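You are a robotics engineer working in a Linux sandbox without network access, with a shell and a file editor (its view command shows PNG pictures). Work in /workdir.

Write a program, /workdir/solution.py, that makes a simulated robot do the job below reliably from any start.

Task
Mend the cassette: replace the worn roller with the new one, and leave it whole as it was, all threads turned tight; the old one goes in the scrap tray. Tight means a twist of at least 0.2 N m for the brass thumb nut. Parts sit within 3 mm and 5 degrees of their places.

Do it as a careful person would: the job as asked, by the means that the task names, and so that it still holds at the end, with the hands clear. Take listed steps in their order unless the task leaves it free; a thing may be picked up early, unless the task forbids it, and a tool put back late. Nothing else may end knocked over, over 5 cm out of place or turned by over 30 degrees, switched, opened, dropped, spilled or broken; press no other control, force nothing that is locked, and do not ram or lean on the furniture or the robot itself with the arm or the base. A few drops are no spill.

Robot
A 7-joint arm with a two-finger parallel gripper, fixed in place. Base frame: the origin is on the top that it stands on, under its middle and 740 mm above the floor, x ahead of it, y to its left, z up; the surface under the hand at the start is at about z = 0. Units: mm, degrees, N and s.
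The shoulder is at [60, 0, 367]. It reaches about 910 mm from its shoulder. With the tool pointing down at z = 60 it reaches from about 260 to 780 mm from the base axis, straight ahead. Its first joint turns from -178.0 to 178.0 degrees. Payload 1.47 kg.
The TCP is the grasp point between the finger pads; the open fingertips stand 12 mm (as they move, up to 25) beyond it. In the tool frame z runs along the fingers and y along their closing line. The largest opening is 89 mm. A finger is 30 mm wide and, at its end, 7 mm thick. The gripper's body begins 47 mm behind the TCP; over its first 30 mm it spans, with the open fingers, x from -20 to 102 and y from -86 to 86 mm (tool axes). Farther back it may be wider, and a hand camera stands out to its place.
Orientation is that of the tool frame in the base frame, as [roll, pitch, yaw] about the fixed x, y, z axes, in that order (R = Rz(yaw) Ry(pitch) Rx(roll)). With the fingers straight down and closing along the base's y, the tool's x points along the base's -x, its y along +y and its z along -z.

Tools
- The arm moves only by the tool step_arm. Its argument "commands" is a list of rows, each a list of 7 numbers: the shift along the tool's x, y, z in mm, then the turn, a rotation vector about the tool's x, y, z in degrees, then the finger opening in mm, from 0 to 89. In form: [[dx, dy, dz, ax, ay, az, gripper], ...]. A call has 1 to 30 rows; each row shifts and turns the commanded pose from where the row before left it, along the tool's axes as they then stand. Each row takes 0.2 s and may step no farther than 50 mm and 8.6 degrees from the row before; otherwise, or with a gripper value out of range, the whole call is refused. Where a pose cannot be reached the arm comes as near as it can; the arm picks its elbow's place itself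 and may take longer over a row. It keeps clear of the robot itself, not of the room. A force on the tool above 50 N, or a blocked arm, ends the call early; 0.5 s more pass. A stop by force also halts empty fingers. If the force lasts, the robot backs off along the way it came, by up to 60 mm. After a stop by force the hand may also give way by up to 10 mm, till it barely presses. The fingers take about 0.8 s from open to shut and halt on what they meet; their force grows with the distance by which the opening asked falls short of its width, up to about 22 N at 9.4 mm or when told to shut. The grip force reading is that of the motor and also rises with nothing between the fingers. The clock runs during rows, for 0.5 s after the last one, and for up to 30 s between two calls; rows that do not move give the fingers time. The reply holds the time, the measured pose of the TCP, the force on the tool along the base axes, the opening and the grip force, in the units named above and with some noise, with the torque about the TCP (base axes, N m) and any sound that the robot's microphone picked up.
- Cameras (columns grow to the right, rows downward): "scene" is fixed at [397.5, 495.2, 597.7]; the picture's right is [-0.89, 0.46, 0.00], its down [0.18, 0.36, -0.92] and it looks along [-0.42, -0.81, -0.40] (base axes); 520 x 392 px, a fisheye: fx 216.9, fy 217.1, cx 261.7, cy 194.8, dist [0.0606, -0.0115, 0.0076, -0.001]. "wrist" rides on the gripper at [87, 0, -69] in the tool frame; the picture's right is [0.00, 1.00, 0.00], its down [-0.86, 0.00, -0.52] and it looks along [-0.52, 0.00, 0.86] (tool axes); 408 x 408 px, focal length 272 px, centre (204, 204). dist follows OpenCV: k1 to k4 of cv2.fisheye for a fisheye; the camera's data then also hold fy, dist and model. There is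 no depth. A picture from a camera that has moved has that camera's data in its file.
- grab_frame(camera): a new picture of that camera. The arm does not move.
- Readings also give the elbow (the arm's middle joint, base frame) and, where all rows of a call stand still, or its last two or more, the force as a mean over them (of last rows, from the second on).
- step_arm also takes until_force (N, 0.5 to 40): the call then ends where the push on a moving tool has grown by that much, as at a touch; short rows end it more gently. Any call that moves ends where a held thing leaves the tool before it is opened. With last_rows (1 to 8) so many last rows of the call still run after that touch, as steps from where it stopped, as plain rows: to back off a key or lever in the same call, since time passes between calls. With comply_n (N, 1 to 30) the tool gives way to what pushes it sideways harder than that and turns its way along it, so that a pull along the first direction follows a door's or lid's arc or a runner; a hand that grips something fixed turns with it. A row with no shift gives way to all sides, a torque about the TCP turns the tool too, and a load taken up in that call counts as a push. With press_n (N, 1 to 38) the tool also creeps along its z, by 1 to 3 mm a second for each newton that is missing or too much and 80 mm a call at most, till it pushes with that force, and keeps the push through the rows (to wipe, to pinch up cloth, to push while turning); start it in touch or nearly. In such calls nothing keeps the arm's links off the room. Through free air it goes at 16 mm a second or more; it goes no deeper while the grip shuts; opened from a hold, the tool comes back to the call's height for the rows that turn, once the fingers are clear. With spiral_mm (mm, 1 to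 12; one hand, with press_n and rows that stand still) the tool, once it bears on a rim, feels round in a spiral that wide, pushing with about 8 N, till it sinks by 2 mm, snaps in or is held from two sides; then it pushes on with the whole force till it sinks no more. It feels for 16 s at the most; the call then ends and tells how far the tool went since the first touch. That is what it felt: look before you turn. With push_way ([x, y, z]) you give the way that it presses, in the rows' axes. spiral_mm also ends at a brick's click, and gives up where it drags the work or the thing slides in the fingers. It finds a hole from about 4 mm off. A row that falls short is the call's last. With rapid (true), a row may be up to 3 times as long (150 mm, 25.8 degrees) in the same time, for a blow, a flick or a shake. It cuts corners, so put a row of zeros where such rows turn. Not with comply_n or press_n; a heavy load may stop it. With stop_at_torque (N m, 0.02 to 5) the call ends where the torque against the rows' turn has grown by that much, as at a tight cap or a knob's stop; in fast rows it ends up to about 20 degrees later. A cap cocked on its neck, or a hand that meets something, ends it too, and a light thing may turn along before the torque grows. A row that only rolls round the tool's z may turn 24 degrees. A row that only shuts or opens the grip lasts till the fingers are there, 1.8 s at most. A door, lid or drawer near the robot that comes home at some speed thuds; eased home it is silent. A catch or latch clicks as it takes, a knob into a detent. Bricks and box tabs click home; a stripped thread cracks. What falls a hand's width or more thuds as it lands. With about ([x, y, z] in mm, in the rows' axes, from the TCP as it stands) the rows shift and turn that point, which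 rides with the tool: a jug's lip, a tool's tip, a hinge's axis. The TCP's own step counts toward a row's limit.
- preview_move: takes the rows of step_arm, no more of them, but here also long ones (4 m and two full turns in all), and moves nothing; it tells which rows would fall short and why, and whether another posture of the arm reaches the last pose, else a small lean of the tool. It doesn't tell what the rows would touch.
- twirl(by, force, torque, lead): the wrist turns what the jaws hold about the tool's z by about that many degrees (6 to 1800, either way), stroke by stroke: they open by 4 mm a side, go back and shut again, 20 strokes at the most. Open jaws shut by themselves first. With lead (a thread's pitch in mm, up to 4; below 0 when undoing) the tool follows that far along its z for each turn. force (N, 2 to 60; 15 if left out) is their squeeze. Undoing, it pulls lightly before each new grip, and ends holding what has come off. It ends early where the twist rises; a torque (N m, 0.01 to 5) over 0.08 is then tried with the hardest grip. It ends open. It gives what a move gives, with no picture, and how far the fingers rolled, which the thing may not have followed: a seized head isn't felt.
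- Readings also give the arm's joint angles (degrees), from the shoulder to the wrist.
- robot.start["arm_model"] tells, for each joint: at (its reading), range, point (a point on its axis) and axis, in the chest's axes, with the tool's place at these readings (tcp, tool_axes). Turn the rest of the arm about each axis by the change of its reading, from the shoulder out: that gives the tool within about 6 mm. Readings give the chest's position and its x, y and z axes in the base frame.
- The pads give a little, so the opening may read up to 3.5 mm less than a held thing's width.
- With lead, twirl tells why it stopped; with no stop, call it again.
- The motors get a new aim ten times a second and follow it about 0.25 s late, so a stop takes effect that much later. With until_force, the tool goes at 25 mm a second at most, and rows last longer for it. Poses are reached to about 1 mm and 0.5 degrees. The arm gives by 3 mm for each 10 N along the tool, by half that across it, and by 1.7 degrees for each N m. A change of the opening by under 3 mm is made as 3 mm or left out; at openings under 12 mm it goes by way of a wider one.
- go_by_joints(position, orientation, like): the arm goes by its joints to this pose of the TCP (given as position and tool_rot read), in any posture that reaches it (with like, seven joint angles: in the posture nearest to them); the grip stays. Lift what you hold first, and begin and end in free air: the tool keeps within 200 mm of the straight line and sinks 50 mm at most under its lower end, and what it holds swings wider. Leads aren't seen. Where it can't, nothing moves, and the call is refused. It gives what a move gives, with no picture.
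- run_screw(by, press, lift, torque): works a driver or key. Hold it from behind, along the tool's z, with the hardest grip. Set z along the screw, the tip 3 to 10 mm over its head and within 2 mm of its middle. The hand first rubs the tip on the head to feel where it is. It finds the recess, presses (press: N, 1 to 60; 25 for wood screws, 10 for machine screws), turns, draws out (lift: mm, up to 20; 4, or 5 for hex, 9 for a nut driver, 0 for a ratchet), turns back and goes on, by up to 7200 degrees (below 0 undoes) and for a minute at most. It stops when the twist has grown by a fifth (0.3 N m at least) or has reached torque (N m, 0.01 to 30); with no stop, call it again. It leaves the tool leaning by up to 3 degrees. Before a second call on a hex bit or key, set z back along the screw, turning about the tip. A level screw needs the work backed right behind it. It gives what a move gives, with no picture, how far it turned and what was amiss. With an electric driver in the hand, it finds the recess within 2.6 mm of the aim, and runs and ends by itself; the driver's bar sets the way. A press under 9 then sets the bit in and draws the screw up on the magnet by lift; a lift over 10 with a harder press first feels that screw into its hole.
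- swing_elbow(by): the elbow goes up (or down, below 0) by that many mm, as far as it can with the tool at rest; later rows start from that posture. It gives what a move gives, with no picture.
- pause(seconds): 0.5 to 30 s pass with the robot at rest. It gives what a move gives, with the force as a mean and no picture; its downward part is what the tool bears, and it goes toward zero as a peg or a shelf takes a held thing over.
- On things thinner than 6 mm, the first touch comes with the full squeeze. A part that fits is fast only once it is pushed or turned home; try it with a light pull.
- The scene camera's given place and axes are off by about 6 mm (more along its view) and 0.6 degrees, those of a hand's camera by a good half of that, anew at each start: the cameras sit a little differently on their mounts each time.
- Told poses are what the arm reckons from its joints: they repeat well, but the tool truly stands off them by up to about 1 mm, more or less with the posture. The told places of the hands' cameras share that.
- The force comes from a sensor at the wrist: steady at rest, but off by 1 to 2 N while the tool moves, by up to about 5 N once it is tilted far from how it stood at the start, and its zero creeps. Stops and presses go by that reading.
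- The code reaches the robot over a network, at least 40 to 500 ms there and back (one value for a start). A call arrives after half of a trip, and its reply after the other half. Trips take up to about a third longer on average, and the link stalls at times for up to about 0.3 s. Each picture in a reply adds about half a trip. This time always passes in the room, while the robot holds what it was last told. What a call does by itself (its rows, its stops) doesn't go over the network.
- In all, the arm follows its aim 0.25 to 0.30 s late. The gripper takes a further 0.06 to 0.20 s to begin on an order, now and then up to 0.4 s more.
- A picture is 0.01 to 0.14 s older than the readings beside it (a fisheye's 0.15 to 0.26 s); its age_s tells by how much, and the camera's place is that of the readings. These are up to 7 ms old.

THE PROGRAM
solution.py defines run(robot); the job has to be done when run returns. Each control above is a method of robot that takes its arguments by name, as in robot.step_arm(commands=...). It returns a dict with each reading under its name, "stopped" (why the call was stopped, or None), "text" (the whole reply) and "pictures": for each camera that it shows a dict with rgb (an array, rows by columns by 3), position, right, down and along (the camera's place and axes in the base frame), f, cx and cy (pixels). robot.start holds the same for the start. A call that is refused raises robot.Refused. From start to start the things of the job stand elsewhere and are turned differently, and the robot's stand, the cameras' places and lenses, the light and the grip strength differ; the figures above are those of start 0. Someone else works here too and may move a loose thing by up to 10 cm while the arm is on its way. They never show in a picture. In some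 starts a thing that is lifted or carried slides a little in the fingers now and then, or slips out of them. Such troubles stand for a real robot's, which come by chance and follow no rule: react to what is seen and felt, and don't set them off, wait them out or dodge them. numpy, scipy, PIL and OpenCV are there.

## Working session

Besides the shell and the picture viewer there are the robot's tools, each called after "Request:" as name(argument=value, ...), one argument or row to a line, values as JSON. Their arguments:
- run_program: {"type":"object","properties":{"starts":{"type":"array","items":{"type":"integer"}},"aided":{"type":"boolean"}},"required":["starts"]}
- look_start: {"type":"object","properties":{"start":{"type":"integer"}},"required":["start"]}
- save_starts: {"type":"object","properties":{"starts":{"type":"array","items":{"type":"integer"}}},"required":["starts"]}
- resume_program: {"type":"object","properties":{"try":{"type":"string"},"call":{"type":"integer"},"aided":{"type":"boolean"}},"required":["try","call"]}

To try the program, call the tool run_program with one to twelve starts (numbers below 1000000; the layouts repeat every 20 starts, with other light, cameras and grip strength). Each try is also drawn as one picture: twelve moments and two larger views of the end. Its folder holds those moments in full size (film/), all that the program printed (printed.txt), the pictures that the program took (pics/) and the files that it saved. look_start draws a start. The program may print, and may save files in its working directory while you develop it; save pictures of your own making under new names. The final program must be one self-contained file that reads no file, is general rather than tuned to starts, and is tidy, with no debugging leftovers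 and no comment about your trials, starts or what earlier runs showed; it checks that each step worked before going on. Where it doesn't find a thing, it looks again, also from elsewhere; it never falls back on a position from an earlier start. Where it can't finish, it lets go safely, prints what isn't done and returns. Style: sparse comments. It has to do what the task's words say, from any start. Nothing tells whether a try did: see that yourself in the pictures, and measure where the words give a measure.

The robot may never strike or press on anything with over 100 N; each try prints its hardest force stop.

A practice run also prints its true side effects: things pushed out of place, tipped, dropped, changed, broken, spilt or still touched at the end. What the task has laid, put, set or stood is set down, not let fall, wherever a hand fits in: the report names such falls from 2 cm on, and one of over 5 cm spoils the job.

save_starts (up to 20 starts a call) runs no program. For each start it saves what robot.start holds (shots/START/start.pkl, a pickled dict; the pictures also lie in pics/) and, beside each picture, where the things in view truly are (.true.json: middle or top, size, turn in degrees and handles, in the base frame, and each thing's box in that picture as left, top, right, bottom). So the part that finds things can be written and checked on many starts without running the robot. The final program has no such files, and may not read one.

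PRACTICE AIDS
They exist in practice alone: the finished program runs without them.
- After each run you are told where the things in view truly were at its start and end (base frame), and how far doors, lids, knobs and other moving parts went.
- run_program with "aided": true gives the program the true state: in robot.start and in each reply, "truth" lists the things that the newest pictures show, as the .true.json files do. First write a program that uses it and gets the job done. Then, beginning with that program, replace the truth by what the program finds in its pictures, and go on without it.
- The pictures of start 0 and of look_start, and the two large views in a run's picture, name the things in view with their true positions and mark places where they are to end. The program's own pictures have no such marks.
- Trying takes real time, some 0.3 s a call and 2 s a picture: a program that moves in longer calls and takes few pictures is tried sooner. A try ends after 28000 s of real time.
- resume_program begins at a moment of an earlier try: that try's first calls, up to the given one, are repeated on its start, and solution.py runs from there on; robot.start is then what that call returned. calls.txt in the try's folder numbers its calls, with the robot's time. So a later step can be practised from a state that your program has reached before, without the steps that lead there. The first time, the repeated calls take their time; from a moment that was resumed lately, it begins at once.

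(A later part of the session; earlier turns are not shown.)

```bash
cd /workdir && wc -l src/*.py && cat src/c_arm.py
```

```text
   339 src/a_vision.py
   282 src/b_parts.py
   171 src/c_arm.py
  1564 src/clean.py
   772 src/d_job.py
    46 src/x_exp1.py
    47 src/x_exp2.py
    23 src/x_exp3.py
     8 src/x_exp4.py
   127 src/z_dev.py
  3379 total


FLIP = pose(turn=(180, 0, 0))
OPEN, SHUT_TIP, HIGH_Z = 89.0, 24.3, 420.0


def raised(frame, by):
    return pose((0, 0, by)) @ frame


def at_height(frame, z):
    return raised(frame, z - frame[2, 3])


def azimuth(frame):
    return np.degrees(np.arctan2(frame[1, 3] - SHOULDER[1], frame[0, 3] - SHOULDER[0]))


def wrist_of(tool):
    """Where the wrist is, seen from the shoulder."""
    return apply(tool, (0, 0, -247)) - SHOULDER


def within_reach(tool, pivot=None):
    """Leans the tool about the pivot, as far as is needed to keep the elbow a little bent."""
    pivot = tool if pivot is None else pivot
    bearing = flat(*pivot[:3, 3], azimuth(pivot))
    for lean in range(36):
        leaning = bearing @ pose(turn=(0, -lean, 0))
        result = leaning @ inverse(bearing) @ tool
        if np.linalg.norm(wrist_of(result) - 76 * leaning[:3, 0]) < 638:
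            break
    return result


class Arm:
    """Moves the tool by absolute poses; aim is the commanded pose that the rows build on."""

    def __init__(self, robot):
        self.robot, self.reading = robot, robot.start
        self.aim, self.doubt, self.turn_trust = self.pose, 0.05, 0.2
        self.opening, self.load, self.load_width = OPEN, None, 0.0

    @property
    def pose(self):
        frame = pose(self.reading['position'])
        frame[:3, :3] = Rotation.from_euler('xyz', self.reading['tool_rot'], degrees=True).as_matrix()
        return frame

    @property
    def wrist_angle(self):
        return self.reading['joint angles'][6]

    @property
    def force(self):
        return np.array(self.reading.get('mean force', self.reading['wrist_force']), float)

    def shift_rows(self, down=0.0, count=1):
        return [[0, 0, down / count, 0, 0, 0, self.opening]] * count

    def roll_rows(self, angle, step=24.0):
        count = int(np.ceil(abs(angle) / step))
        return [[0, 0, 0, 0, 0, angle / count, self.opening] for _ in range(count)]

    def grip_rows(self, opening):
        self.opening = opening
        return self.shift_rows()

    def run(self, rows, free=False, **options):
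        """Runs the rows and tells whether they were stopped. Moves in free air correct the aim."""
        start = self.aim[:3, 3].copy()
        self.reading = self.robot.step_arm(commands=[[float(value) for value in row] for row in rows], **options)
        for row in rows:
            self.aim = self.aim @ pose(row[:3], row[3:6])
        way, told = self.aim[:3, 3] - start, self.pose
        error = inverse(self.aim) @ told
        stopped = bool(self.reading['stopped'])
        if stopped and 'until_force' in options and way @ way > 0.1 and np.linalg.norm(turn_of(error)) < 1:
            self.aim[:3, 3] = start + way * ((told[:3, 3] - start) @ way) / (way @ way)
            self.doubt += 0.1
        elif stopped or np.linalg.norm(error[:3, 3]) > 5:
            self.aim, self.doubt, self.turn_trust, stopped = told, 0.2, 0.5, True
        elif free:
            self.doubt += 0.005 + (0.002 * np.linalg.norm(way)) ** 2
            trust = self.doubt / (self.doubt + 0.14)
            self.aim = self.aim @ pose(trust * error[:3, 3], self.turn_trust * turn_of(error))
            self.doubt *= 1 - trust
            self.turn_trust = max(0.12, self.turn_trust / (1 + self.turn_trust))
        if self.load is not None and self.reading['width'] < self.load_width - 6:
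            self.reading = self.robot.step_arm(commands=self.shift_rows(0, 3))
            if abs(self.reading['width'] - 2 * self.load.kind.rest) > 2.5:
                raise Dropped()
            self.load_width = self.reading['width']
        return stopped

    def grip(self, opening):
        if opening != self.opening:
            self.run(self.grip_rows(opening))

    def roll_to(self, wrist_angle):
        if abs(wrist_angle - self.wrist_angle) > 1:
            self.run(self.roll_rows(wrist_angle - self.wrist_angle), free=True)

    def raise_elbow(self, slack=110.0):
        """Long rolls of the wrist let the elbow sag sideways."""
        wrist, elbow = wrist_of(self.aim), self.reading['elbow'] - SHOULDER
        aside = np.cross(wrist, (0, 0, 1))
        if abs(elbow @ aside) > slack * np.linalg.norm(aside) and abs(self.reading['joint angles'][2]) < 90:
            self.reading = self.robot.swing_elbow(by=400)

    def untwist(self):
        """They also wind the upper arm against the first joint. Needs free air round the hand."""
        self.raise_elbow(70)
        _, shoulder, twist, elbow, forearm, wrist, _ = self.reading['joint angles']
        if abs(twist) > 22 or abs(forearm) > 90:
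            if abs(twist) > 50 or abs(forearm) > 50 or wrist < 0:
                self.go(within_reach(flat(*self.aim[:2, 3], HIGH_Z, yaw_of(self.aim)) @ FLIP))
            like = [azimuth(self.aim), shoulder, 0, elbow, 0, abs(wrist), wrap(azimuth(self.aim) - yaw_of(self.aim))]
            with suppress(self.robot.Refused):
                self.reading = self.robot.go_by_joints(position=self.reading['position'],
                                                       orientation=self.reading['tool_rot'], like=np.array(like).tolist())
                self.aim, self.doubt, self.turn_trust = self.pose, 0.2, 0.5

    def wrist_angle_at(self, goal):
        swing = wrap(azimuth(goal) - azimuth(self.aim))
        return wrap(self.wrist_angle + swing - yaw_of(goal) + yaw_of(self.aim))

    def path(self, goal, step):
        """Poses along the straight way, bent round the base, turning as the wrist allows."""
        start, end = self.aim[:3, 3], goal[:3, 3]
        turn = self.wrist_angle + wrap(azimuth(goal) - azimuth(self.aim)) - self.wrist_angle_at(goal)
        axis = np.cross(self.aim[:3, 2], goal[:3, 2]) + 1e-12
        lean = axis / np.linalg.norm(axis) * np.degrees(np.arctan2(np.linalg.norm(axis), self.aim[:3, 2] @ goal[:3, 2]))
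        roll = wrap(yaw_of(inverse(pose(turn=lean) @ self.aim) @ goal) + turn) - turn
        points = np.linspace(start, end, 100) - SHOULDER
        radii = np.linalg.norm(points[:, :2], axis=1)
        points[:, :2] *= np.maximum(1.0, min(300, radii[0], radii[-1]) / radii)[:, None]
        lengths = np.append(0, np.cumsum(np.linalg.norm(np.diff(points, axis=0), axis=1) + 1e-9))
        count = int(np.ceil(max(lengths[-1] / step, np.hypot(roll, np.linalg.norm(lean)) / 7.5)))
        frames = []
        for part in np.arange(1, count + 1) / count:
            frame = pose(turn=part * lean) @ self.aim @ flat(0, 0, 0, part * roll)
            frame[:3, 3] = SHOULDER + [np.interp(part * lengths[-1], lengths, axis) for axis in points.T]
            frames.append(frame)
        return frames

    def line(self, goal, step, **options):
        """Goes to the goal in steps of this length; True if it was stopped."""
        while True:
            chain = [self.aim] + self.path(goal, step)
            changes = [inverse(before) @ after for before, after in zip(chain, chain[1:31])]
            if self.run([[*change[:3, 3], *turn_of(change), self.opening] for change in changes], True, **options):
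                return True
            if len(chain) <= 31:
                return False

    def go(self, goal, slack=10.0):
        start = self.aim.copy()
        for _ in range(2):
            if not self.line(goal, 25.0 if self.load else 42.0):
                return
            if self.reading['stopped']:
                self.line(start, 15)
                raise Failed('the arm met something on its way')
            self.raise_elbow()
        if np.linalg.norm(self.pose[:3, 3] - goal[:3, 3]) > slack:
            raise Failed('the arm could not get where it had to')

    def feel(self, goal, step=1.5, force=3.5):
        """Creeps towards the goal; True if it touched something on the way."""
        return self.line(goal, step, until_force=force)
```

```bash
cd /workdir && sed -n 1,420p src/d_job.py
```

```text
SEARCH_Z, NEAR_Z, LOOK_Z, EMPTY_Z = 300.0, 200.0, 160.0, 122.0
OVER_CASSETTE, OVER_WALL, OVER_RIM, LANE_Y, ROUGHLY = 82.0, 60.0, 49.0, 95.0, 80.0
HAND = np.array([(110, -25, -70), (110, 25, -70), (60, -50, -70), (60, 50, -70),
                 (0, -88, -60), (0, 88, -60), (-30, 0, -60), (0, 0, -250)])
NUDGES = [(0, 0), (-1.3, 0), (1.3, 0), (0, 1.3), (0, -1.3), (-1.5, 1.5), (1.5, -1.5), (-1.5, -1.5), (1.5, 1.5)]
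PAD_CORNER, TAKING_LEAN, LEAVING_LEAN = (-15, 0, 25), 58.0, -26.0
STROKE, THREAD, THREAD_PITCH, TIGHT = 288.0, 6.0, 1.0, 0.2


def held_pose(x, z, pitch=0.0, roll=0.0):
    """A part's pose in the tool frame."""
    return pose((x, 0, z), (0, pitch, 0)) @ pose(turn=(180 + roll, 0, 0))


def leaning(place, lean):
    """The tool pose with the pads' far corner at the place and the camera's side raised by the lean."""
    return place @ pose(turn=(0, -lean, 0)) @ FLIP @ inverse(pose(PAD_CORNER))


def finger_points(opening):
    """Points on the underside of the fingers and their links, in the tool frame."""
    pad, link = opening / 2, 40 + 0.3 * opening
    ys = np.arange(pad, link + 22, 3)
    zs = np.interp(ys, (pad + 8, pad + 12.5, pad + 13.5, min(pad + 25, link - 1), link, link + 22),
                   (SHUT_TIP, 10, -20, -28, -35, -45))
    return np.array([(x, side * y, z) for x in range(-15, 16, 6) for side in (-1, 1) for y, z in zip(ys, zs)])


def between_pads(kind, frame):
    """The shifts and the pitch that the pads leave to a part given in the tool frame."""
    along = frame[:3, kind.axis]
    pitch = np.degrees(np.arctan2(-along[2], along[0])) - (90 if kind is NUT else 0)
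    return frame[0, 3], frame[2, 3], wrap(pitch + 20, 180) - 20


def fit_held(kind, view, tool, x, z, pitch):
    """A held part's shifts, pitch and roll, or None. One view hardly tells distance, so the part is
    first taken not to have moved, then to have slid along the fingers, and only then to be anywhere."""
    faces = [(180.0, UPTURNED)] * (kind is NUT) + [(0.0, kind.outlines + list(kind.marks))]
    guesses = [([(0, 0, 0)], (3, 1, 0, 0, 3 * (kind is BAR), 1), 3),
               (grid(0, (-4, 4, 8), 0), (0, 1, 4, 0, 3, 1), 3),
               (grid((0, -5, 5), (-5, 0, 5, 10), (0, -10, 10)), (4, 1, 4, 0, 8, 1), 20)]
    best, best_met = None, 0.0
    for level, (changes, leeway, limit) in enumerate(guesses):
        for roll, outlines in faces:
            starts = [tool @ held_pose(*np.add((x, z, pitch), change)) for change in changes]
            frame, met = max((fit_outlines([view], outlines, start, leeway, (9, 6, 4, 2.5, 2)) for start in starts),
                             key=lambda fit: fit[1].sum())
            held = between_pads(kind, inverse(tool) @ frame)
            clear = met[1] > 0.8 if kind.body is TREAD else met.min() > 0.4 and met[:2].sum() > 1.4
            if clear and -1.3 * limit < held[0] - x < 0.7 * limit and met.mean() - 0.04 * level > best_met:
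                turned = abs(held[2] - pitch) > (2.2 if kind is BAR else 8)
                best, best_met = (*held[:2], held[2] if turned else pitch, roll), met.mean() - 0.04 * level
                if met[1] > 0.9:
                    return best
    return best


class Job:
    def __init__(self, robot):
        self.robot, self.arm = robot, Arm(robot)
        self.camera = self.cassette = self.ground = self.held = self.slot = self.free_side = None
        self.nuts, self.bars, self.parts, self.walked, self.places, self.twists = [], [], [], [], {}, {}
        self.worn, self.new, self.tray = Part('worn roller', WORN), Part('new roller', ROLLER), Part('tray', TRAY)

    @property
    def table(self):
        return self.cassette[2, 3]

    def local(self, frame):
        return apply(inverse(self.cassette), frame[:3, 3])

    def on_cassette(self, frame, margin=0.0):
        return (np.abs(self.local(frame)[:2]) < np.add(CASSETTE_HALF, margin)).all()

    def others(self, part):
        return [other for other in self.parts if other is not part and other.frame is not None]

    def filled_slots(self, part):
        filled = any(other.frame is self.worn.seat for other in self.others(part))
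        return [slot for slot in SLOTS if filled or slot != self.slot]

    def room_at(self, frame):
        return self.ground.at(self.ground.room, frame[None, :3, 3])[0]

    # Looking

    def picture(self):
        return self.robot.grab_frame(camera='wrist')['pictures']['wrist']

    def look_from(self, tool):
        self.arm.grip(OPEN)
        self.travel(tool, ROUGHLY)
        return View(self.picture(), self.camera)

    def pictures_around(self):
        pictures = []
        for angle in np.array([135, 45, -45, -135]) * (1 if self.arm.wrist_angle > 0 else -1):
            self.arm.roll_to(angle)
            pictures.append(self.picture())
        return pictures

    def look_around(self, place, z):
        self.arm.grip(OPEN)
        post = place if self.ground is None else self.ground.post_near(place)
        yaw = azimuth(post) - np.clip(self.arm.wrist_angle, -100, 100)
        self.travel(within_reach(flat(*post[:2, 3], z, yaw) @ FLIP), ROUGHLY)
        return [View(picture, self.camera) for picture in self.pictures_around()]

    def look_along(self, cassette, z):
        return [self.look_from(self.best_tool(cassette @ flat(x, 0, z), (90, -90))) for x in (-70, 70)]

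    def survey(self):
        """Finds the cassette and calibrates the camera on it; gives the wide and the close views."""
        arm = self.arm
        arm.grip(OPEN)
        arm.go(within_reach(at_height(arm.aim, HIGH_Z)))
        pictures = self.pictures_around()
        self.camera = Camera(pictures)
        wide = [View(picture, self.camera) for picture in pictures]
        score, cassette = find_cassette(wide)
        bearings = sorted(range(-100, 101, 50), key=lambda bearing: abs(bearing - azimuth(arm.aim)))
        while score < 0.6:
            if not bearings:
                raise Failed('the cassette was not found')
            wide += self.look_around(flat(*SHOULDER, bearings.pop(0)) @ pose((420, 0, 0)), HIGH_Z)
            score, cassette = find_cassette(wide)
        wide += self.look_around(cassette, HIGH_Z)
        cassette = find_cassette(wide)[1]
        close = []
        for z in (170, 200, 230):
            close += self.look_around(cassette, z) + self.look_along(cassette, z)
            self.cassette = calibrate(close, self.camera, cassette)
            if self.cassette is not None:
                self.cassette = calibrate(close, self.camera, at_height(self.cassette, self.touch_nut()))
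            if self.cassette is not None:
                return wide, close
        raise Failed('the pins and studs of the cassette were not seen')

    def touch_nut(self):
        """The table's height, from a touch on a nut with shut fingers."""
        top = self.best_tool(self.cassette @ flat(0, BAR_Y, NUT_TOP + SHUT_TIP), (0, 180))
        self.arm.grip(0)
        self.travel(raised(top, 40))
        if not (self.arm.feel(raised(top, 6), 3) or self.arm.feel(raised(top, -20), 1)):
            raise Failed('no nut was felt where it was seen')
        height = self.arm.pose[2, 3] - SHUT_TIP - NUT_TOP
        self.arm.go(raised(top, 40))
        return height

    def may_be(self, part, frame):
        """Whether the place is in reach, not inside a big thing and not that of a like part."""
        alike = [other for other in self.others(part) if other.kind.body is part.kind.body]
        return (apart(frame, pose(SHOULDER)) < 860 and self.room_at(frame) > -25
                and all(np.linalg.norm((frame - other.frame)[:3, 3]) > 12 for other in alike))

    def spot(self, part, views, near, radius=400):
        """The part's pose if it lies flat on the table."""
        return locate(part.kind, views, at_height(near, self.table), radius,
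                      lambda frame: not self.on_cassette(frame) and self.may_be(part, frame))

    def sight(self, part, views, near):
        """The part's pose however it lies."""
        if part.kind is TRAY:
            return self.spot(part, views, near, 300)
        near, radius, allowed = at_height(near, self.table), 150 + part.kind.half[0], partial(self.may_be, part)
        if part.kind is WORN:
            return locate_worn(views, near, radius, self.tray.body, allowed)
        known = [other.body for other in self.others(part)] + [apply(self.cassette, CHANNEL)] * (part.kind is ROLLER)
        solids = cassette_solids(self.cassette, self.filled_slots(part))
        return locate_anyhow(part.kind, views, near, radius, known, solids, allowed)

    def search(self, part, tried=()):
        """Looks for a part from higher up, first where it last was and then all round."""
        last = self.cassette if part.frame is None else part.frame
        posts = [self.cassette @ flat(x, y, 0) for x in (0, 220, -220, 440, -440) for y in (0, -180, 180, -360, 360)]
        posts = [post for post in posts if apart(post, self.ground.post_near(post)) < 130]
        for post in [last] + sorted(posts, key=lambda post: apart(post, last)):
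            views = self.look_around(post, self.table + SEARCH_Z)
            for seek in (self.spot, self.sight):
                frame = seek(part, views, post)
                if frame is not None and all(apart(frame, other) > 30 for other in tried):
                    return frame
        raise Failed('the %s was not found' % part.name)

    def lies_flat(self, part):
        top = part.body[:, 2].max() - self.table
        return abs(top - 2 * part.kind.rest) < 2.5 and not self.on_cassette(part.frame)

    def find(self, part):
        """Updates the part's pose from close by and gives the last view, or None if it is not there."""
        for _ in range(5):
            expected, frame = part.frame, None
            if self.lies_flat(part):
                z = self.table + (220 if part.kind is TRAY else LOOK_Z)
                views = [self.look_from(within_reach(at_height(self.plan_grip(part, expected)[0], z)))]
                frame = self.spot(part, views, expected, 150)
            if frame is None:
                views = self.look_around(expected, self.table + NEAR_Z)
                frame = self.sight(part, views, expected)
            if frame is None:
                return None
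            part.frame = frame
            if apart(frame, expected) < (20 if len(views) == 1 else 60):
                return views[-1]
        return None

    # Moving

    def crowding(self, tool):
        """How near the hand comes to the big things and, where it is low, to the cassette."""
        if self.ground is None:
            return 0.0
        points = apply(tool, HAND)
        low = points[:, 2] < self.table + 105
        return (np.maximum(40 - self.ground.at(self.ground.room, points), 0).sum()
                + np.maximum(-self.ground.at(self.ground.from_cassette, points), 0)[low].sum() * 0.2)

    def inconvenience(self, tool):
        wrist = abs(self.arm.wrist_angle_at(tool))
        turning = abs(wrap(yaw_of(tool) - yaw_of(self.arm.aim)))
        stretch = abs(np.hypot(*wrist_of(tool)[:2]) - 400)
        outward = max(flat(0, 0, 0, azimuth(tool))[:3, 0] @ tool[:3, 2], 0)
        return (0.03 * (wrist + turning) + 2 * max(wrist - 125, 0) + 0.2 * stretch + 120 * outward
                + self.crowding(tool))

    def best_tool(self, frame, turns, held=FLIP):
        """Of the tool poses that put a held part at the frame, turned so, the most convenient."""
        tools = [frame @ flat(0, 0, 0, turn) @ inverse(held) for turn in turns]
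        return within_reach(min(tools, key=self.inconvenience), frame)

    def hang(self, tool):
        """How far the load reaches below the TCP."""
        return tool[2, 3] - apply(tool @ held_pose(*self.held), self.arm.load.kind.body)[:, 2].min()

    def clear_height(self, goal):
        """The least height for the way to the goal. Rollers pass low over the wall at their slot."""
        arm = self.arm
        if arm.load is None:
            return self.table + EMPTY_Z
        way = np.linspace(self.local(arm.aim), self.local(goal), 30)[:, :2]
        over = (np.abs(way) < np.add(CASSETTE_HALF, 30)).all(axis=1) & (np.abs(way[:, 0] - self.slot) > 12)
        low = arm.load.kind.body is TREAD and not over.any()
        return self.table + (OVER_WALL if low else OVER_CASSETTE) + self.hang(arm.aim)

    def above(self, goal):
        return within_reach(at_height(goal, self.clear_height(goal)))

    def travel(self, goal, slack=10.0):
        """Rises, crosses and sinks to the goal. Past big things a load goes by the cassette's line,
        and the empty hand goes over them."""
        arm = self.arm
        height = max(arm.aim[2, 3], goal[2, 3], 0 if self.cassette is None else self.clear_height(goal))
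        if apart(goal, arm.aim) > 6 or abs(wrap(yaw_of(goal) - yaw_of(arm.aim))) > 5:
            stations = []
            if height < SEARCH_Z and self.is_tight(goal):
                height = max(height, self.clear_height(self.cassette @ flat(-self.slot, 0, 0)))
                for end in (arm.aim, goal) if arm.load else ():
                    x, y, _ = self.local(end)
                    if abs(y) > 60:
                        stations.append(pose(self.cassette[:3, :2] @ (np.clip(x, -300, 300) - x, -y)) @ end)
                if arm.load is None:
                    height = SEARCH_Z + 20
            if height > arm.aim[2, 3] + 3:
                arm.go(within_reach(at_height(arm.aim, height)), ROUGHLY)
            if arm.load is None:
                arm.untwist()
            for station in stations:
                arm.go(within_reach(at_height(station, height)), ROUGHLY)
            if height > goal[2, 3] + 3:
                arm.go(within_reach(at_height(goal, height)), ROUGHLY)
        arm.go(goal, slack)

    def is_tight(self, goal):
        """Whether the straight way takes the hand nearer to big things than it is at either end."""
        if self.ground is None:
            return False
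        room = [self.ground.at(self.ground.room, apply(tool, HAND)).min()
                for tool in [self.arm.aim] + self.arm.path(goal, 20)]
        return min(room) < min(room[0], room[-1], 20) - 10

    def rise(self):
        """Goes up, keeping the pads in their planes."""
        aim = self.arm.aim
        way = aim[2, :3] * (1, 0, 1)
        self.arm.go(aim @ pose(way * max(self.clear_height(aim) - aim[2, 3], 0) / (way @ way)))

    # Picking up

    def heights(self, part, points):
        """The height of what is known to stand at these points, the part itself apart."""
        heights = self.table + cassette_height(apply(inverse(self.cassette), points), self.filled_slots(part))
        for other in self.others(part):
            if other.frame is not self.worn.seat:
                offsets = apply(inverse(flat(*other.frame[:3, 3], yaw_of(other.frame))), points)[:, :2]
                heights = np.maximum(heights, other.body[:, 2].max() * (np.abs(offsets) < other.kind.half).all(axis=1))
        return heights

    def blockage(self, part, tool, opening):
        """How far above this pose the fingers would be held up, when open or as they close."""
        closed = min(opening, np.ptp(part.body @ tool[:3, 1]))
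        points = apply(tool, np.vstack([finger_points(opening), finger_points(closed)]))
        return max((self.heights(part, points) - points[:, 2]).max(), 0.0)

    def plan_grip(self, part, frame, view=None):
        """The best tool pose and opening to take the part from above when it lies so."""
        kind = part.kind
        along = frame[:3, kind.axis]
        square = np.degrees(np.arctan2(along[1], along[0]))
        on_end, on_edge = abs(along[2]) > 0.96, kind is NUT and abs(along[2]) < 0.25
        headings = [square, square + 180]
        if on_end or on_edge:
            headings += list(yaw_of(self.cassette) + np.arange(0, 360, 15))
        options = []
        for heading in headings:
            for shift in (0, 21, -21, 35, -35, 60, -60) if kind is BAR else (0, 4, -4, 8, -8):
                middle = (frame if kind is BAR else flat(*frame[:3, 3], heading)) @ pose((shift, 0, 0))
                tool = flat(*middle[:3, 3], heading) @ inverse(held_pose(0, kind.hold + 4 * on_edge))
                camera_down = between_pads(kind, inverse(tool) @ frame)[2] > 20
                cost = (25 * (shift != 0) + 0.5 * abs(shift) + 150 * camera_down + self.inconvenience(tool)
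                        + 5 * abs(wrap(heading - square, 90)) * on_edge)
                for slack in (12, 5):
                    opening = np.ptp(part.body @ tool[:3, 1]) + slack
                    hindered = 200 * np.sqrt(self.blockage(part, tool, opening))
                    if view is not None and self.lies_flat(part):
                        feet = apply(tool, grid((-15, -5, 5, 15), (-1, 1), 0) * (1, opening / 2 + 4, 0))
                        feet[:, 2] = self.table + 4
                        hindered += 12 * sample(view.mask['thing'], view.project(feet)[None]).sum()
                    options.append((cost + hindered - 5 * slack, tool, opening))
        _, tool, opening = min(options, key=lambda option: option[0])
        return within_reach(tool, frame), opening

    def drag(self, part):
        """Draws the part under the shut fingertips to where there is room to grip it."""
        arm, body = self.arm, part.body

        def cost(shift):
            climb = (self.heights(part, body + shift) - np.maximum(self.heights(part, body), body[:, 2].min())).max()
            left = self.blockage(part, *self.plan_grip(part, pose(shift) @ part.frame))
            return max(climb, 0) + left - 0.01 * self.room_at(pose(shift) @ part.frame) + 0.02 * np.linalg.norm(shift)

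        if (np.abs(self.local(part.frame)) < (45, 22, 30)).all():
            shift = (self.cassette - part.frame)[:3, 3] * (1, 1, 0)
        else:
            ways = ring(1, 0, count=8) @ self.cassette[:3, :3].T
            shift = min((length * way for length in (12, 32) for way in ways), key=cost)
        top = flat(*part.frame[:2, 3], body[:, 2].max() + SHUT_TIP, yaw_of(self.cassette))
        offsets = grid(range(-12, 13, 3), range(-12, 13, 3), 0)
        tool = min((top @ flat(*offset, turn) @ FLIP for offset in offsets for turn in range(0, 360, 90)),
                   key=lambda tool: 60 * self.blockage(part, tool, 0) + 5 * apart(tool, top) + self.inconvenience(tool))
        arm.grip(0)
        self.travel(self.above(tool))
        if arm.feel(raised(tool, 10), 5, 5) or arm.feel(raised(tool, -8), 2, 3):
            stroke = shift @ arm.aim[:3, :3] * (1 + 3 / max(np.linalg.norm(shift), 3))
            arm.run([[*stroke / 8, 0, 0, 0, 0]] * 8, press_n=4)
            arm.aim, part.frame = arm.pose, pose(shift) @ part.frame
        self.rise()

    def close_on(self, part, tool, opening):
        """Grips the part from above; False if something was in the way or the width is wrong."""
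        arm, kind = self.arm, part.kind
        arm.grip(opening)
        self.travel(within_reach(at_height(tool, max(self.table + EMPTY_Z, tool[2, 3] + 30))))
        if arm.feel(raised(tool, 12), 5, 5) or arm.feel(tool, 2, 5):
            arm.go(raised(arm.aim, 1))
        if arm.aim[2, 3] - tool[2, 3] < min(kind.rest, 6):
            arm.grip(0)
            width = arm.reading['width']
            x, z, pitch = between_pads(kind, inverse(arm.pose) @ part.frame)
            if abs(width - kind.width) < 2.5:
                self.held = x, z, pitch, 0.0
                return True
            if abs(width - 2 * kind.rest) < 2.5:
                self.held = x, z, pitch * (kind is BAR), 90.0
                return True
            arm.grip(opening)
        self.rise()
        return False

    def lift(self, part):
        """Lifts the gripped part; lets it be and gives False if it is caught on something."""
        arm, start = self.arm, self.arm.aim.copy()
        arm.load, arm.load_width = part, arm.reading['width']
        caught = self.on_cassette(part.frame, 30) and arm.feel(raised(start, part.kind.engage + 4), 3, 10)
        if caught:
            arm.feel(start)
            self.let_go()
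        else:
            self.rise()
        return not caught

    def take_from_seat(self, part):
        """A roller that is not in its slots may stand on end between the walls."""
        kind = part.kind
        if kind is NUT:
            return self.unscrew(part)
        tool = self.best_tool(raised(part.seat, kind.hold), (0, 180))
        grips = [(tool, kind.width + 12)] + [(raised(tool, 18), OPEN - 4)] * (kind.body is TREAD)
        return any(self.close_on(part, *grip) and self.lift(part) for grip in grips)

    def pick_up(self, part):
        """Takes the part from wherever it is. One that was lost over its seat may have fallen in."""
        felt, misses, tried = False, 0, []
        for _ in range(16):
            if part.frame is part.seat:
                if self.take_from_seat(part):
                    return
                part.frame, felt = part.seat.copy(), True
                continue
            view = self.find(part)
            if not felt and apart(part.frame, part.seat) < (120 if view is None else 4):
                part.frame = part.seat
                continue
            if view is None:
                part.frame = self.search(part, tried)
                tried.append(part.frame)
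                continue
            grip = self.plan_grip(part, part.frame, view)
```

```bash
cd /workdir && sed -n 420,780p src/d_job.py
```

```text
            grip = self.plan_grip(part, part.frame, view)
            if misses == 2 or self.blockage(part, *grip) > (5, 12)[misses]:
                self.drag(part)
            elif self.close_on(part, *grip) and self.lift(part):
                return
            misses = (misses + 1) % 3
        raise Failed('the %s could not be picked up' % part.name)

    def held_well(self, part):
        off = np.subtract(self.held, (0, part.kind.hold, 0, 0))
        return (np.abs(off) < (*part.kind.play, 1)).all() and (part.kind is not BAR or off[1] > -3.5)

    def measure_held(self, part):
        """Updates the part's place between the pads from a picture; False if it is not clear."""
        x, z, pitch, roll = self.held
        if roll == 90 or abs(pitch) > 25 or abs(x) > 20:
            return False
        view = View(self.picture(), self.camera, in_hand=True)
        held = fit_held(part.kind, view, self.arm.pose, x, z, pitch)
        self.held = held or self.held
        return held is not None

    # Putting

    def let_go(self):
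        self.arm.load = None
        self.arm.grip(self.arm.load_width + 11)
        self.rise()

    def bring_to_rest(self):
        """Lowers whatever is still pinched until it touches something."""
        self.arm.load = None
        if self.arm.reading['width'] > 4:
            self.arm.feel(at_height(self.arm.aim, self.table), 4)

    def lower(self, part, tool, floor):
        """Lowers the part until it rests on the floor and lets go; False if something is in the way."""
        arm = self.arm
        doubt = 7 if self.measure_held(part) else 20
        tool = at_height(tool, floor + self.hang(tool))
        touched = arm.feel(raised(tool, doubt + 8), 5) or arm.feel(at_height(tool, floor + 15))
        if not touched or arm.pose[2, 3] - tool[2, 3] > doubt:
            self.rise()
            return False
        rests = arm.pose @ held_pose(*self.held)
        part.frame = flat(*rests[:2, 3], floor + part.kind.rest, yaw_of(rests))
        self.let_go()
        return True

    def free_place(self, part, near, avoid=()):
        reserved = [Part(other.name, other.kind, frame) for other, frame in self.places.items() if other is not part]
        return self.ground.place_for(part.kind, near, self.others(part) + reserved + list(avoid))

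    def room_to_lean(self, part):
        """The place on the mat with the most room for the hand to lean both ways along its x."""
        area = grid(np.arange(-200, 151, 14), np.arange(-70, 71, 14), 0)
        weights = (100 / (10 + np.linalg.norm(area, axis=1))) ** 2

        def cost(place):
            points = apply(place, area)
            taken = 1 - self.ground.at(self.ground.bare, points) + (self.heights(part, points) > self.table + 1)
            taking, leaving = leaning(place, TAKING_LEAN), leaning(place, LEAVING_LEAN)
            wrist = pose(SHOULDER + wrist_of(taking))
            cramped = (max(370 - apart(wrist, pose(SHOULDER)), 0) + max(110 - self.room_at(wrist), 0)
                       + max(150 - self.room_at(place), 0) + self.crowding(taking) + self.crowding(leaving))
            used = sum(apart(place, before) < 50 for before in self.walked)
            return weights @ taken + cramped + 20 * used + 0.1 * apart(place, self.arm.aim)

        return min((flat(*SHOULDER[:2], self.table, bearing) @ flat(reach, 0, 0, turn) for reach in (420, 490, 560)
                    for bearing in range(-120, 121, 5) for turn in range(-90, 91, 30)), key=cost)

    def turn_over(self, nut):
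        """Walks an upturned nut over its rim: twice it is taken leaning one way and left leaning the other."""
        arm, place = self.arm, self.room_to_lean(nut)
        self.walked.append(place)
        tool = place @ inverse(held_pose(*self.held[:3]))
        self.travel(self.above(tool))
        if not self.lower(nut, tool, self.table):
            return False
        taking, leaving = leaning(place, TAKING_LEAN), leaning(place, LEAVING_LEAN)
        for _ in range(2):
            arm.feel(raised(leaning(place, 0), 9), 5, 6)
            arm.line(raised(taking, 9), 5)
            arm.feel(raised(taking, -5), 1, 3)
            arm.go(raised(arm.aim, 1.5))
            arm.grip(0)
            if not self.has_nut():
                break
            arm.load = nut
            arm.go(raised(taking, 25))
            arm.go(raised(leaving, 30))
            arm.feel(raised(leaving, 5), 1, 3)
            arm.load = None
            arm.grip(NUT.width + 7)
            arm.go(raised(arm.aim, 6))
        self.let_go()
        return True

    def park(self, part):
        """Sets the part down on bare mat. One that is held askew is tipped so that it falls flat."""
        blocked = [copy(part)] if self.held[1] < part.kind.hold - 2.5 else []
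        for _ in range(4):
            self.places[part] = self.free_place(part, self.places.get(part, self.arm.aim), blocked)
            self.measure_held(part)
            x, z, pitch, roll = self.held
            if roll == 180 and self.turn_over(part):
                return False
            turns = (0, 180) if part.kind is BAR else range(0, 360, 30)
            tool = self.best_tool(self.places[part], turns, held_pose(x, z, np.clip(pitch, -38, 15), min(roll, 35)))
            self.travel(self.above(tool))
            if self.lower(part, tool, self.table):
                return True
            blocked.append(Part(part.name, part.kind, self.places[part]))
        raise Failed('the %s could not be put down' % part.name)

    def insert(self, part):
        """Lowers the held part into its seat, feeling round if it is blocked; True once it is in."""
        arm, kind = self.arm, part.kind
        if kind is NUT:
            self.measure_held(part)
        if not self.held_well(part):
            return False
        tool = self.best_tool(part.seat, range(0, 360, 30) if kind is NUT else (0, 180), held_pose(*self.held))
        seat = flat(*part.seat[:2, 3], part.seat[2, 3] + THREAD * (kind is NUT), yaw_of(tool))
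        aside = self.local(arm.aim)[1]
        gate = pose(np.copysign(LANE_Y, aside) * self.cassette[:3, 1]) @ tool
        if kind is ROLLER and abs(aside) > LANE_Y - 10 and self.crowding(self.above(gate)) < 40 and not self.is_tight(gate):
            self.travel(self.above(gate))
        self.travel(self.above(tool))
        for dx, dy in NUDGES:
            if not (self.measure_held(part) and self.held_well(part)):
                break
            trial = seat @ pose((dx, dy, 0)) @ inverse(held_pose(*self.held))
            arm.go(raised(trial, kind.engage + 4))
            arm.feel(raised(trial, -3), 1.2, 4)
            if kind is ROLLER and 2 < arm.pose[2, 3] - trial[2, 3] < kind.engage - 1:
                arm.feel(raised(trial, -3), 1.2, 9)
            if arm.pose[2, 3] - trial[2, 3] < 2.5:
                part.frame = part.seat
                return True
            arm.go(at_height(arm.aim, trial[2, 3] + kind.engage + 4))
        self.rise()
        return False

    def seat(self, part):
        done = self.insert(part)
        if done:
            self.let_go()
        return done

    def lay_in_tray(self, roller):
        """Takes the roller round by the cassette's free side and sets it down in the tray."""
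        arm = self.arm
        self.measure_held(roller)
        x, z, _, _ = self.held
        tool = self.best_tool(self.tray.frame, range(0, 360, 90), held_pose(x, z))
        for frame in (arm.aim, tool):
            shift = self.free_side * LANE_Y - self.local(frame)[1]
            lane = pose(shift * self.cassette[:3, 1]) @ frame
            if shift * self.free_side > 0 and self.room_at(lane) > 70:
                self.travel(self.above(lane))
        if apart(tool, arm.aim) > 150:
            self.travel(self.above(tool))
        arm.go(at_height(tool, self.table + OVER_RIM + self.hang(tool)))
        return self.lower(roller, tool, self.table + TRAY_FLOOR)

    def attempt(self, part, put):
        """Picks the part up and puts it; False if it had to be parked instead or slipped out."""
        arm = self.arm
        try:
            self.pick_up(part)
            if put(part):
                return True
            if arm.load is not None:
                self.park(part)
        except Dropped:
            self.bring_to_rest()
            part.frame = raised(arm.pose @ held_pose(*self.held), 10)
            self.let_go()
        return False

    def bring(self, part, put):
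        if not any(self.attempt(part, put) for _ in range(12)):
            raise Failed('the %s could not be brought to its place' % part.name)

    # Threads

    def centre_on(self, nut, height):
        """Sets the open fingers round the nut on its stud; False if something is in the way."""
        self.arm.grip(NUT.width + 11)
        self.arm.raise_elbow()
        tool = flat(*nut.seat[:2, 3], nut.seat[2, 3] + height + NUT.hold, yaw_of(self.arm.aim)) @ FLIP
        return not self.arm.feel(tool, 2, 6)

    def has_nut(self):
        return abs(self.arm.reading['width'] - NUT.width) < 3

    def unscrew(self, nut):
        """Undoes the nut, with a light pull after each stroke, and lifts it off; False if it is not there."""
        arm, height = self.arm, 0.0
        arm.grip(NUT.width + 11)
        self.travel(self.above(self.best_tool(nut.seat, range(0, 360, 30))))
        for _ in range(16):
            if not self.centre_on(nut, height):
                break
            unloaded = arm.force[2]
            arm.run(arm.roll_rows(STROKE / 2 - arm.wrist_angle) + arm.grip_rows(0))
            if self.has_nut():
                arm.run(arm.roll_rows(-STROKE) + arm.shift_rows(-3.2) + arm.shift_rows(0, 2))
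            if not self.has_nut():
                break
            height = min(height + THREAD_PITCH * STROKE / 360, THREAD + 0.4)
            self.held = (0.0, NUT.hold + height - THREAD, 0.0, 0.0)
            if arm.force[2] - unloaded > -3.5:
                if self.lift(nut):
                    return True
            else:
                arm.run(arm.shift_rows(arm.aim[2, 3] - nut.seat[2, 3] - NUT.hold - height) + arm.grip_rows(NUT.width + 11))
        arm.grip(NUT.width + 11)
        self.rise()
        return False

    def screw_on(self, nut):
        """Starts the held nut on its stud, runs it down and tightens it; False if it does not run true."""
        arm, height, tries = self.arm, THREAD, 0
        if not self.insert(nut):
            return False
        arm.load, self.twists[nut] = None, 0.0
        for _ in range(16):
            self.centre_on(nut, height)
            arm.roll_to(-STROKE / 2)
            stopped = arm.run(arm.grip_rows(0) + arm.shift_rows(1.0) + arm.roll_rows(STROKE, 12), stop_at_torque=0.1)
            if not self.has_nut():
                raise Dropped()
            height = max(height - THREAD_PITCH * STROKE / 360, 0.0)
            if stopped:
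                self.twists[nut] = max(self.twists[nut], self.tighten(nut, height))
                tries += 1
            if self.twists[nut] > TIGHT + 0.04:
                break
        self.let_go()
        if tries and height < 2:
            return True
        self.pick_up(nut)
        return False

    def tighten(self, nut, height):
        """Turns in small steps and gives the greatest twist; it comes in waves as the pads creep."""
        arm = self.arm
        self.centre_on(nut, height)
        arm.roll_to(np.clip(arm.wrist_angle, -100, 60))
        unloaded, peak = arm.reading['moment'][2], 0.0
        arm.grip(0)
        for _ in range(36):
            arm.run(arm.roll_rows(2))
            peak = max(peak, arm.reading['moment'][2] - unloaded)
            if peak > TIGHT + 0.08:
                break
        return peak

    # The steps

    def look_over(self):
        wide, close = self.survey()
        cassette = self.cassette
        self.ground = Ground(wide, cassette)
        self.slot = worn_slot(close, cassette)
        if self.slot is None:
            raise Failed('no roller looks worn')
        self.free_side = max((1, -1), key=lambda side: self.room_at(cassette @ flat(0, side * 130, 0)))
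        for y in (self.free_side * BAR_Y, -self.free_side * BAR_Y):
            self.nuts.append(Part('thumb nut', NUT, seat=cassette @ flat(0, y, NUT_TOP - NUT.rest)))
            self.bars.append(Part('keeper bar', BAR, seat=cassette @ flat(0, y, BAR_TOP - BAR.rest)))
        self.worn.seat = self.new.seat = cassette @ flat(self.slot, 0, AXLE_Z, 90)
        self.parts = self.nuts + self.bars + [self.worn]
        for part in self.parts:
            part.frame = part.seat
        for part in (self.new, self.tray):
            part.frame = self.spot(part, wide, cassette, 550)
            if part.frame is None:
                part.frame = self.search(part)
            self.parts.append(part)
        for part in self.nuts + self.bars[::-1]:
            self.places[part] = self.free_place(part, cassette @ flat(0, self.free_side * BAR_Y, 0))

    def take_off(self, parts):
        for part in parts:
            self.bring(part, self.park)

    def put_on(self, parts, put):
        for part in parts[::-1]:
            self.bring(part, put)
            self.places.pop(part, None)

    def tray_is_filled(self):
        for _ in range(3):
            view = self.find(self.tray)
            if view is not None:
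                inside = Plan(at_height(self.tray.frame, self.table + TRAY_FLOOR + ROLLER_RADIUS), 46, 2.0)
                return inside.share([view], 'plain')[0].mean() > 0.1
            self.tray.frame = self.search(self.tray)
        raise Failed('the tray was not found')

    def scrap(self):
        for _ in range(8):
            if self.tray_is_filled() and self.worn.frame is not self.worn.seat:
                self.parts.remove(self.worn)
                return
            self.attempt(self.worn, self.lay_in_tray)
        raise Failed('the worn roller could not be brought to the tray')

    def inspect(self):
        views = self.look_along(self.cassette, NEAR_Z)
        if min(self.twists.values()) < TIGHT:
            raise Failed('a thumb nut took a twist of only %.2f N m' % min(self.twists.values()))
        if not all(any(find_hole(view, self.cassette @ pose(mark), 3) is not None for view in views) for mark in MARKS):
            raise Failed('a bar or nut does not look seated')
        if worn_slot(views, self.cassette) is not None:
            raise Failed('the rollers do not look alike')

    def steps(self):
        return [('find the parts', self.look_over),
                ('take off the thumb nuts', lambda: self.take_off(self.nuts)),
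                ('take off the keeper bars', lambda: self.take_off(self.bars)),
                ('put the worn roller in the tray', self.scrap),
                ('put in the new roller', lambda: self.put_on([self.new], self.seat)),
                ('put back the keeper bars', lambda: self.put_on(self.bars, self.seat)),
                ('screw on the thumb nuts', lambda: self.put_on(self.nuts, self.screw_on)),
                ('check the cassette', self.inspect)]

    def withdraw(self):
        """Puts down what is still held, on bare mat or else right there, and takes the hand clear."""
        arm = self.arm
        with suppress(Failed, Dropped, self.robot.Refused):
            if arm.load is not None:
                self.park(arm.load)
        if arm.load is not None:
            self.bring_to_rest()
        arm.grip(max(arm.opening, min(arm.reading['width'] + 11, OPEN)))
        arm.line(within_reach(at_height(arm.aim, max(arm.aim[2, 3], NEAR_Z))), 25)


def run(robot):
    job = Job(robot)
    steps = job.steps()
    try:
        while steps:
            steps[0][1]()
            steps.pop(0)
        print('Done. Twists: %.2f and %.2f N m.' % tuple(job.twists.values()))
    except (Failed, robot.Refused) as error:
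        print('Stopped: %s. Not done: %s.' % (error, '; '.join(name for name, _ in steps)))
    job.withdraw()
```

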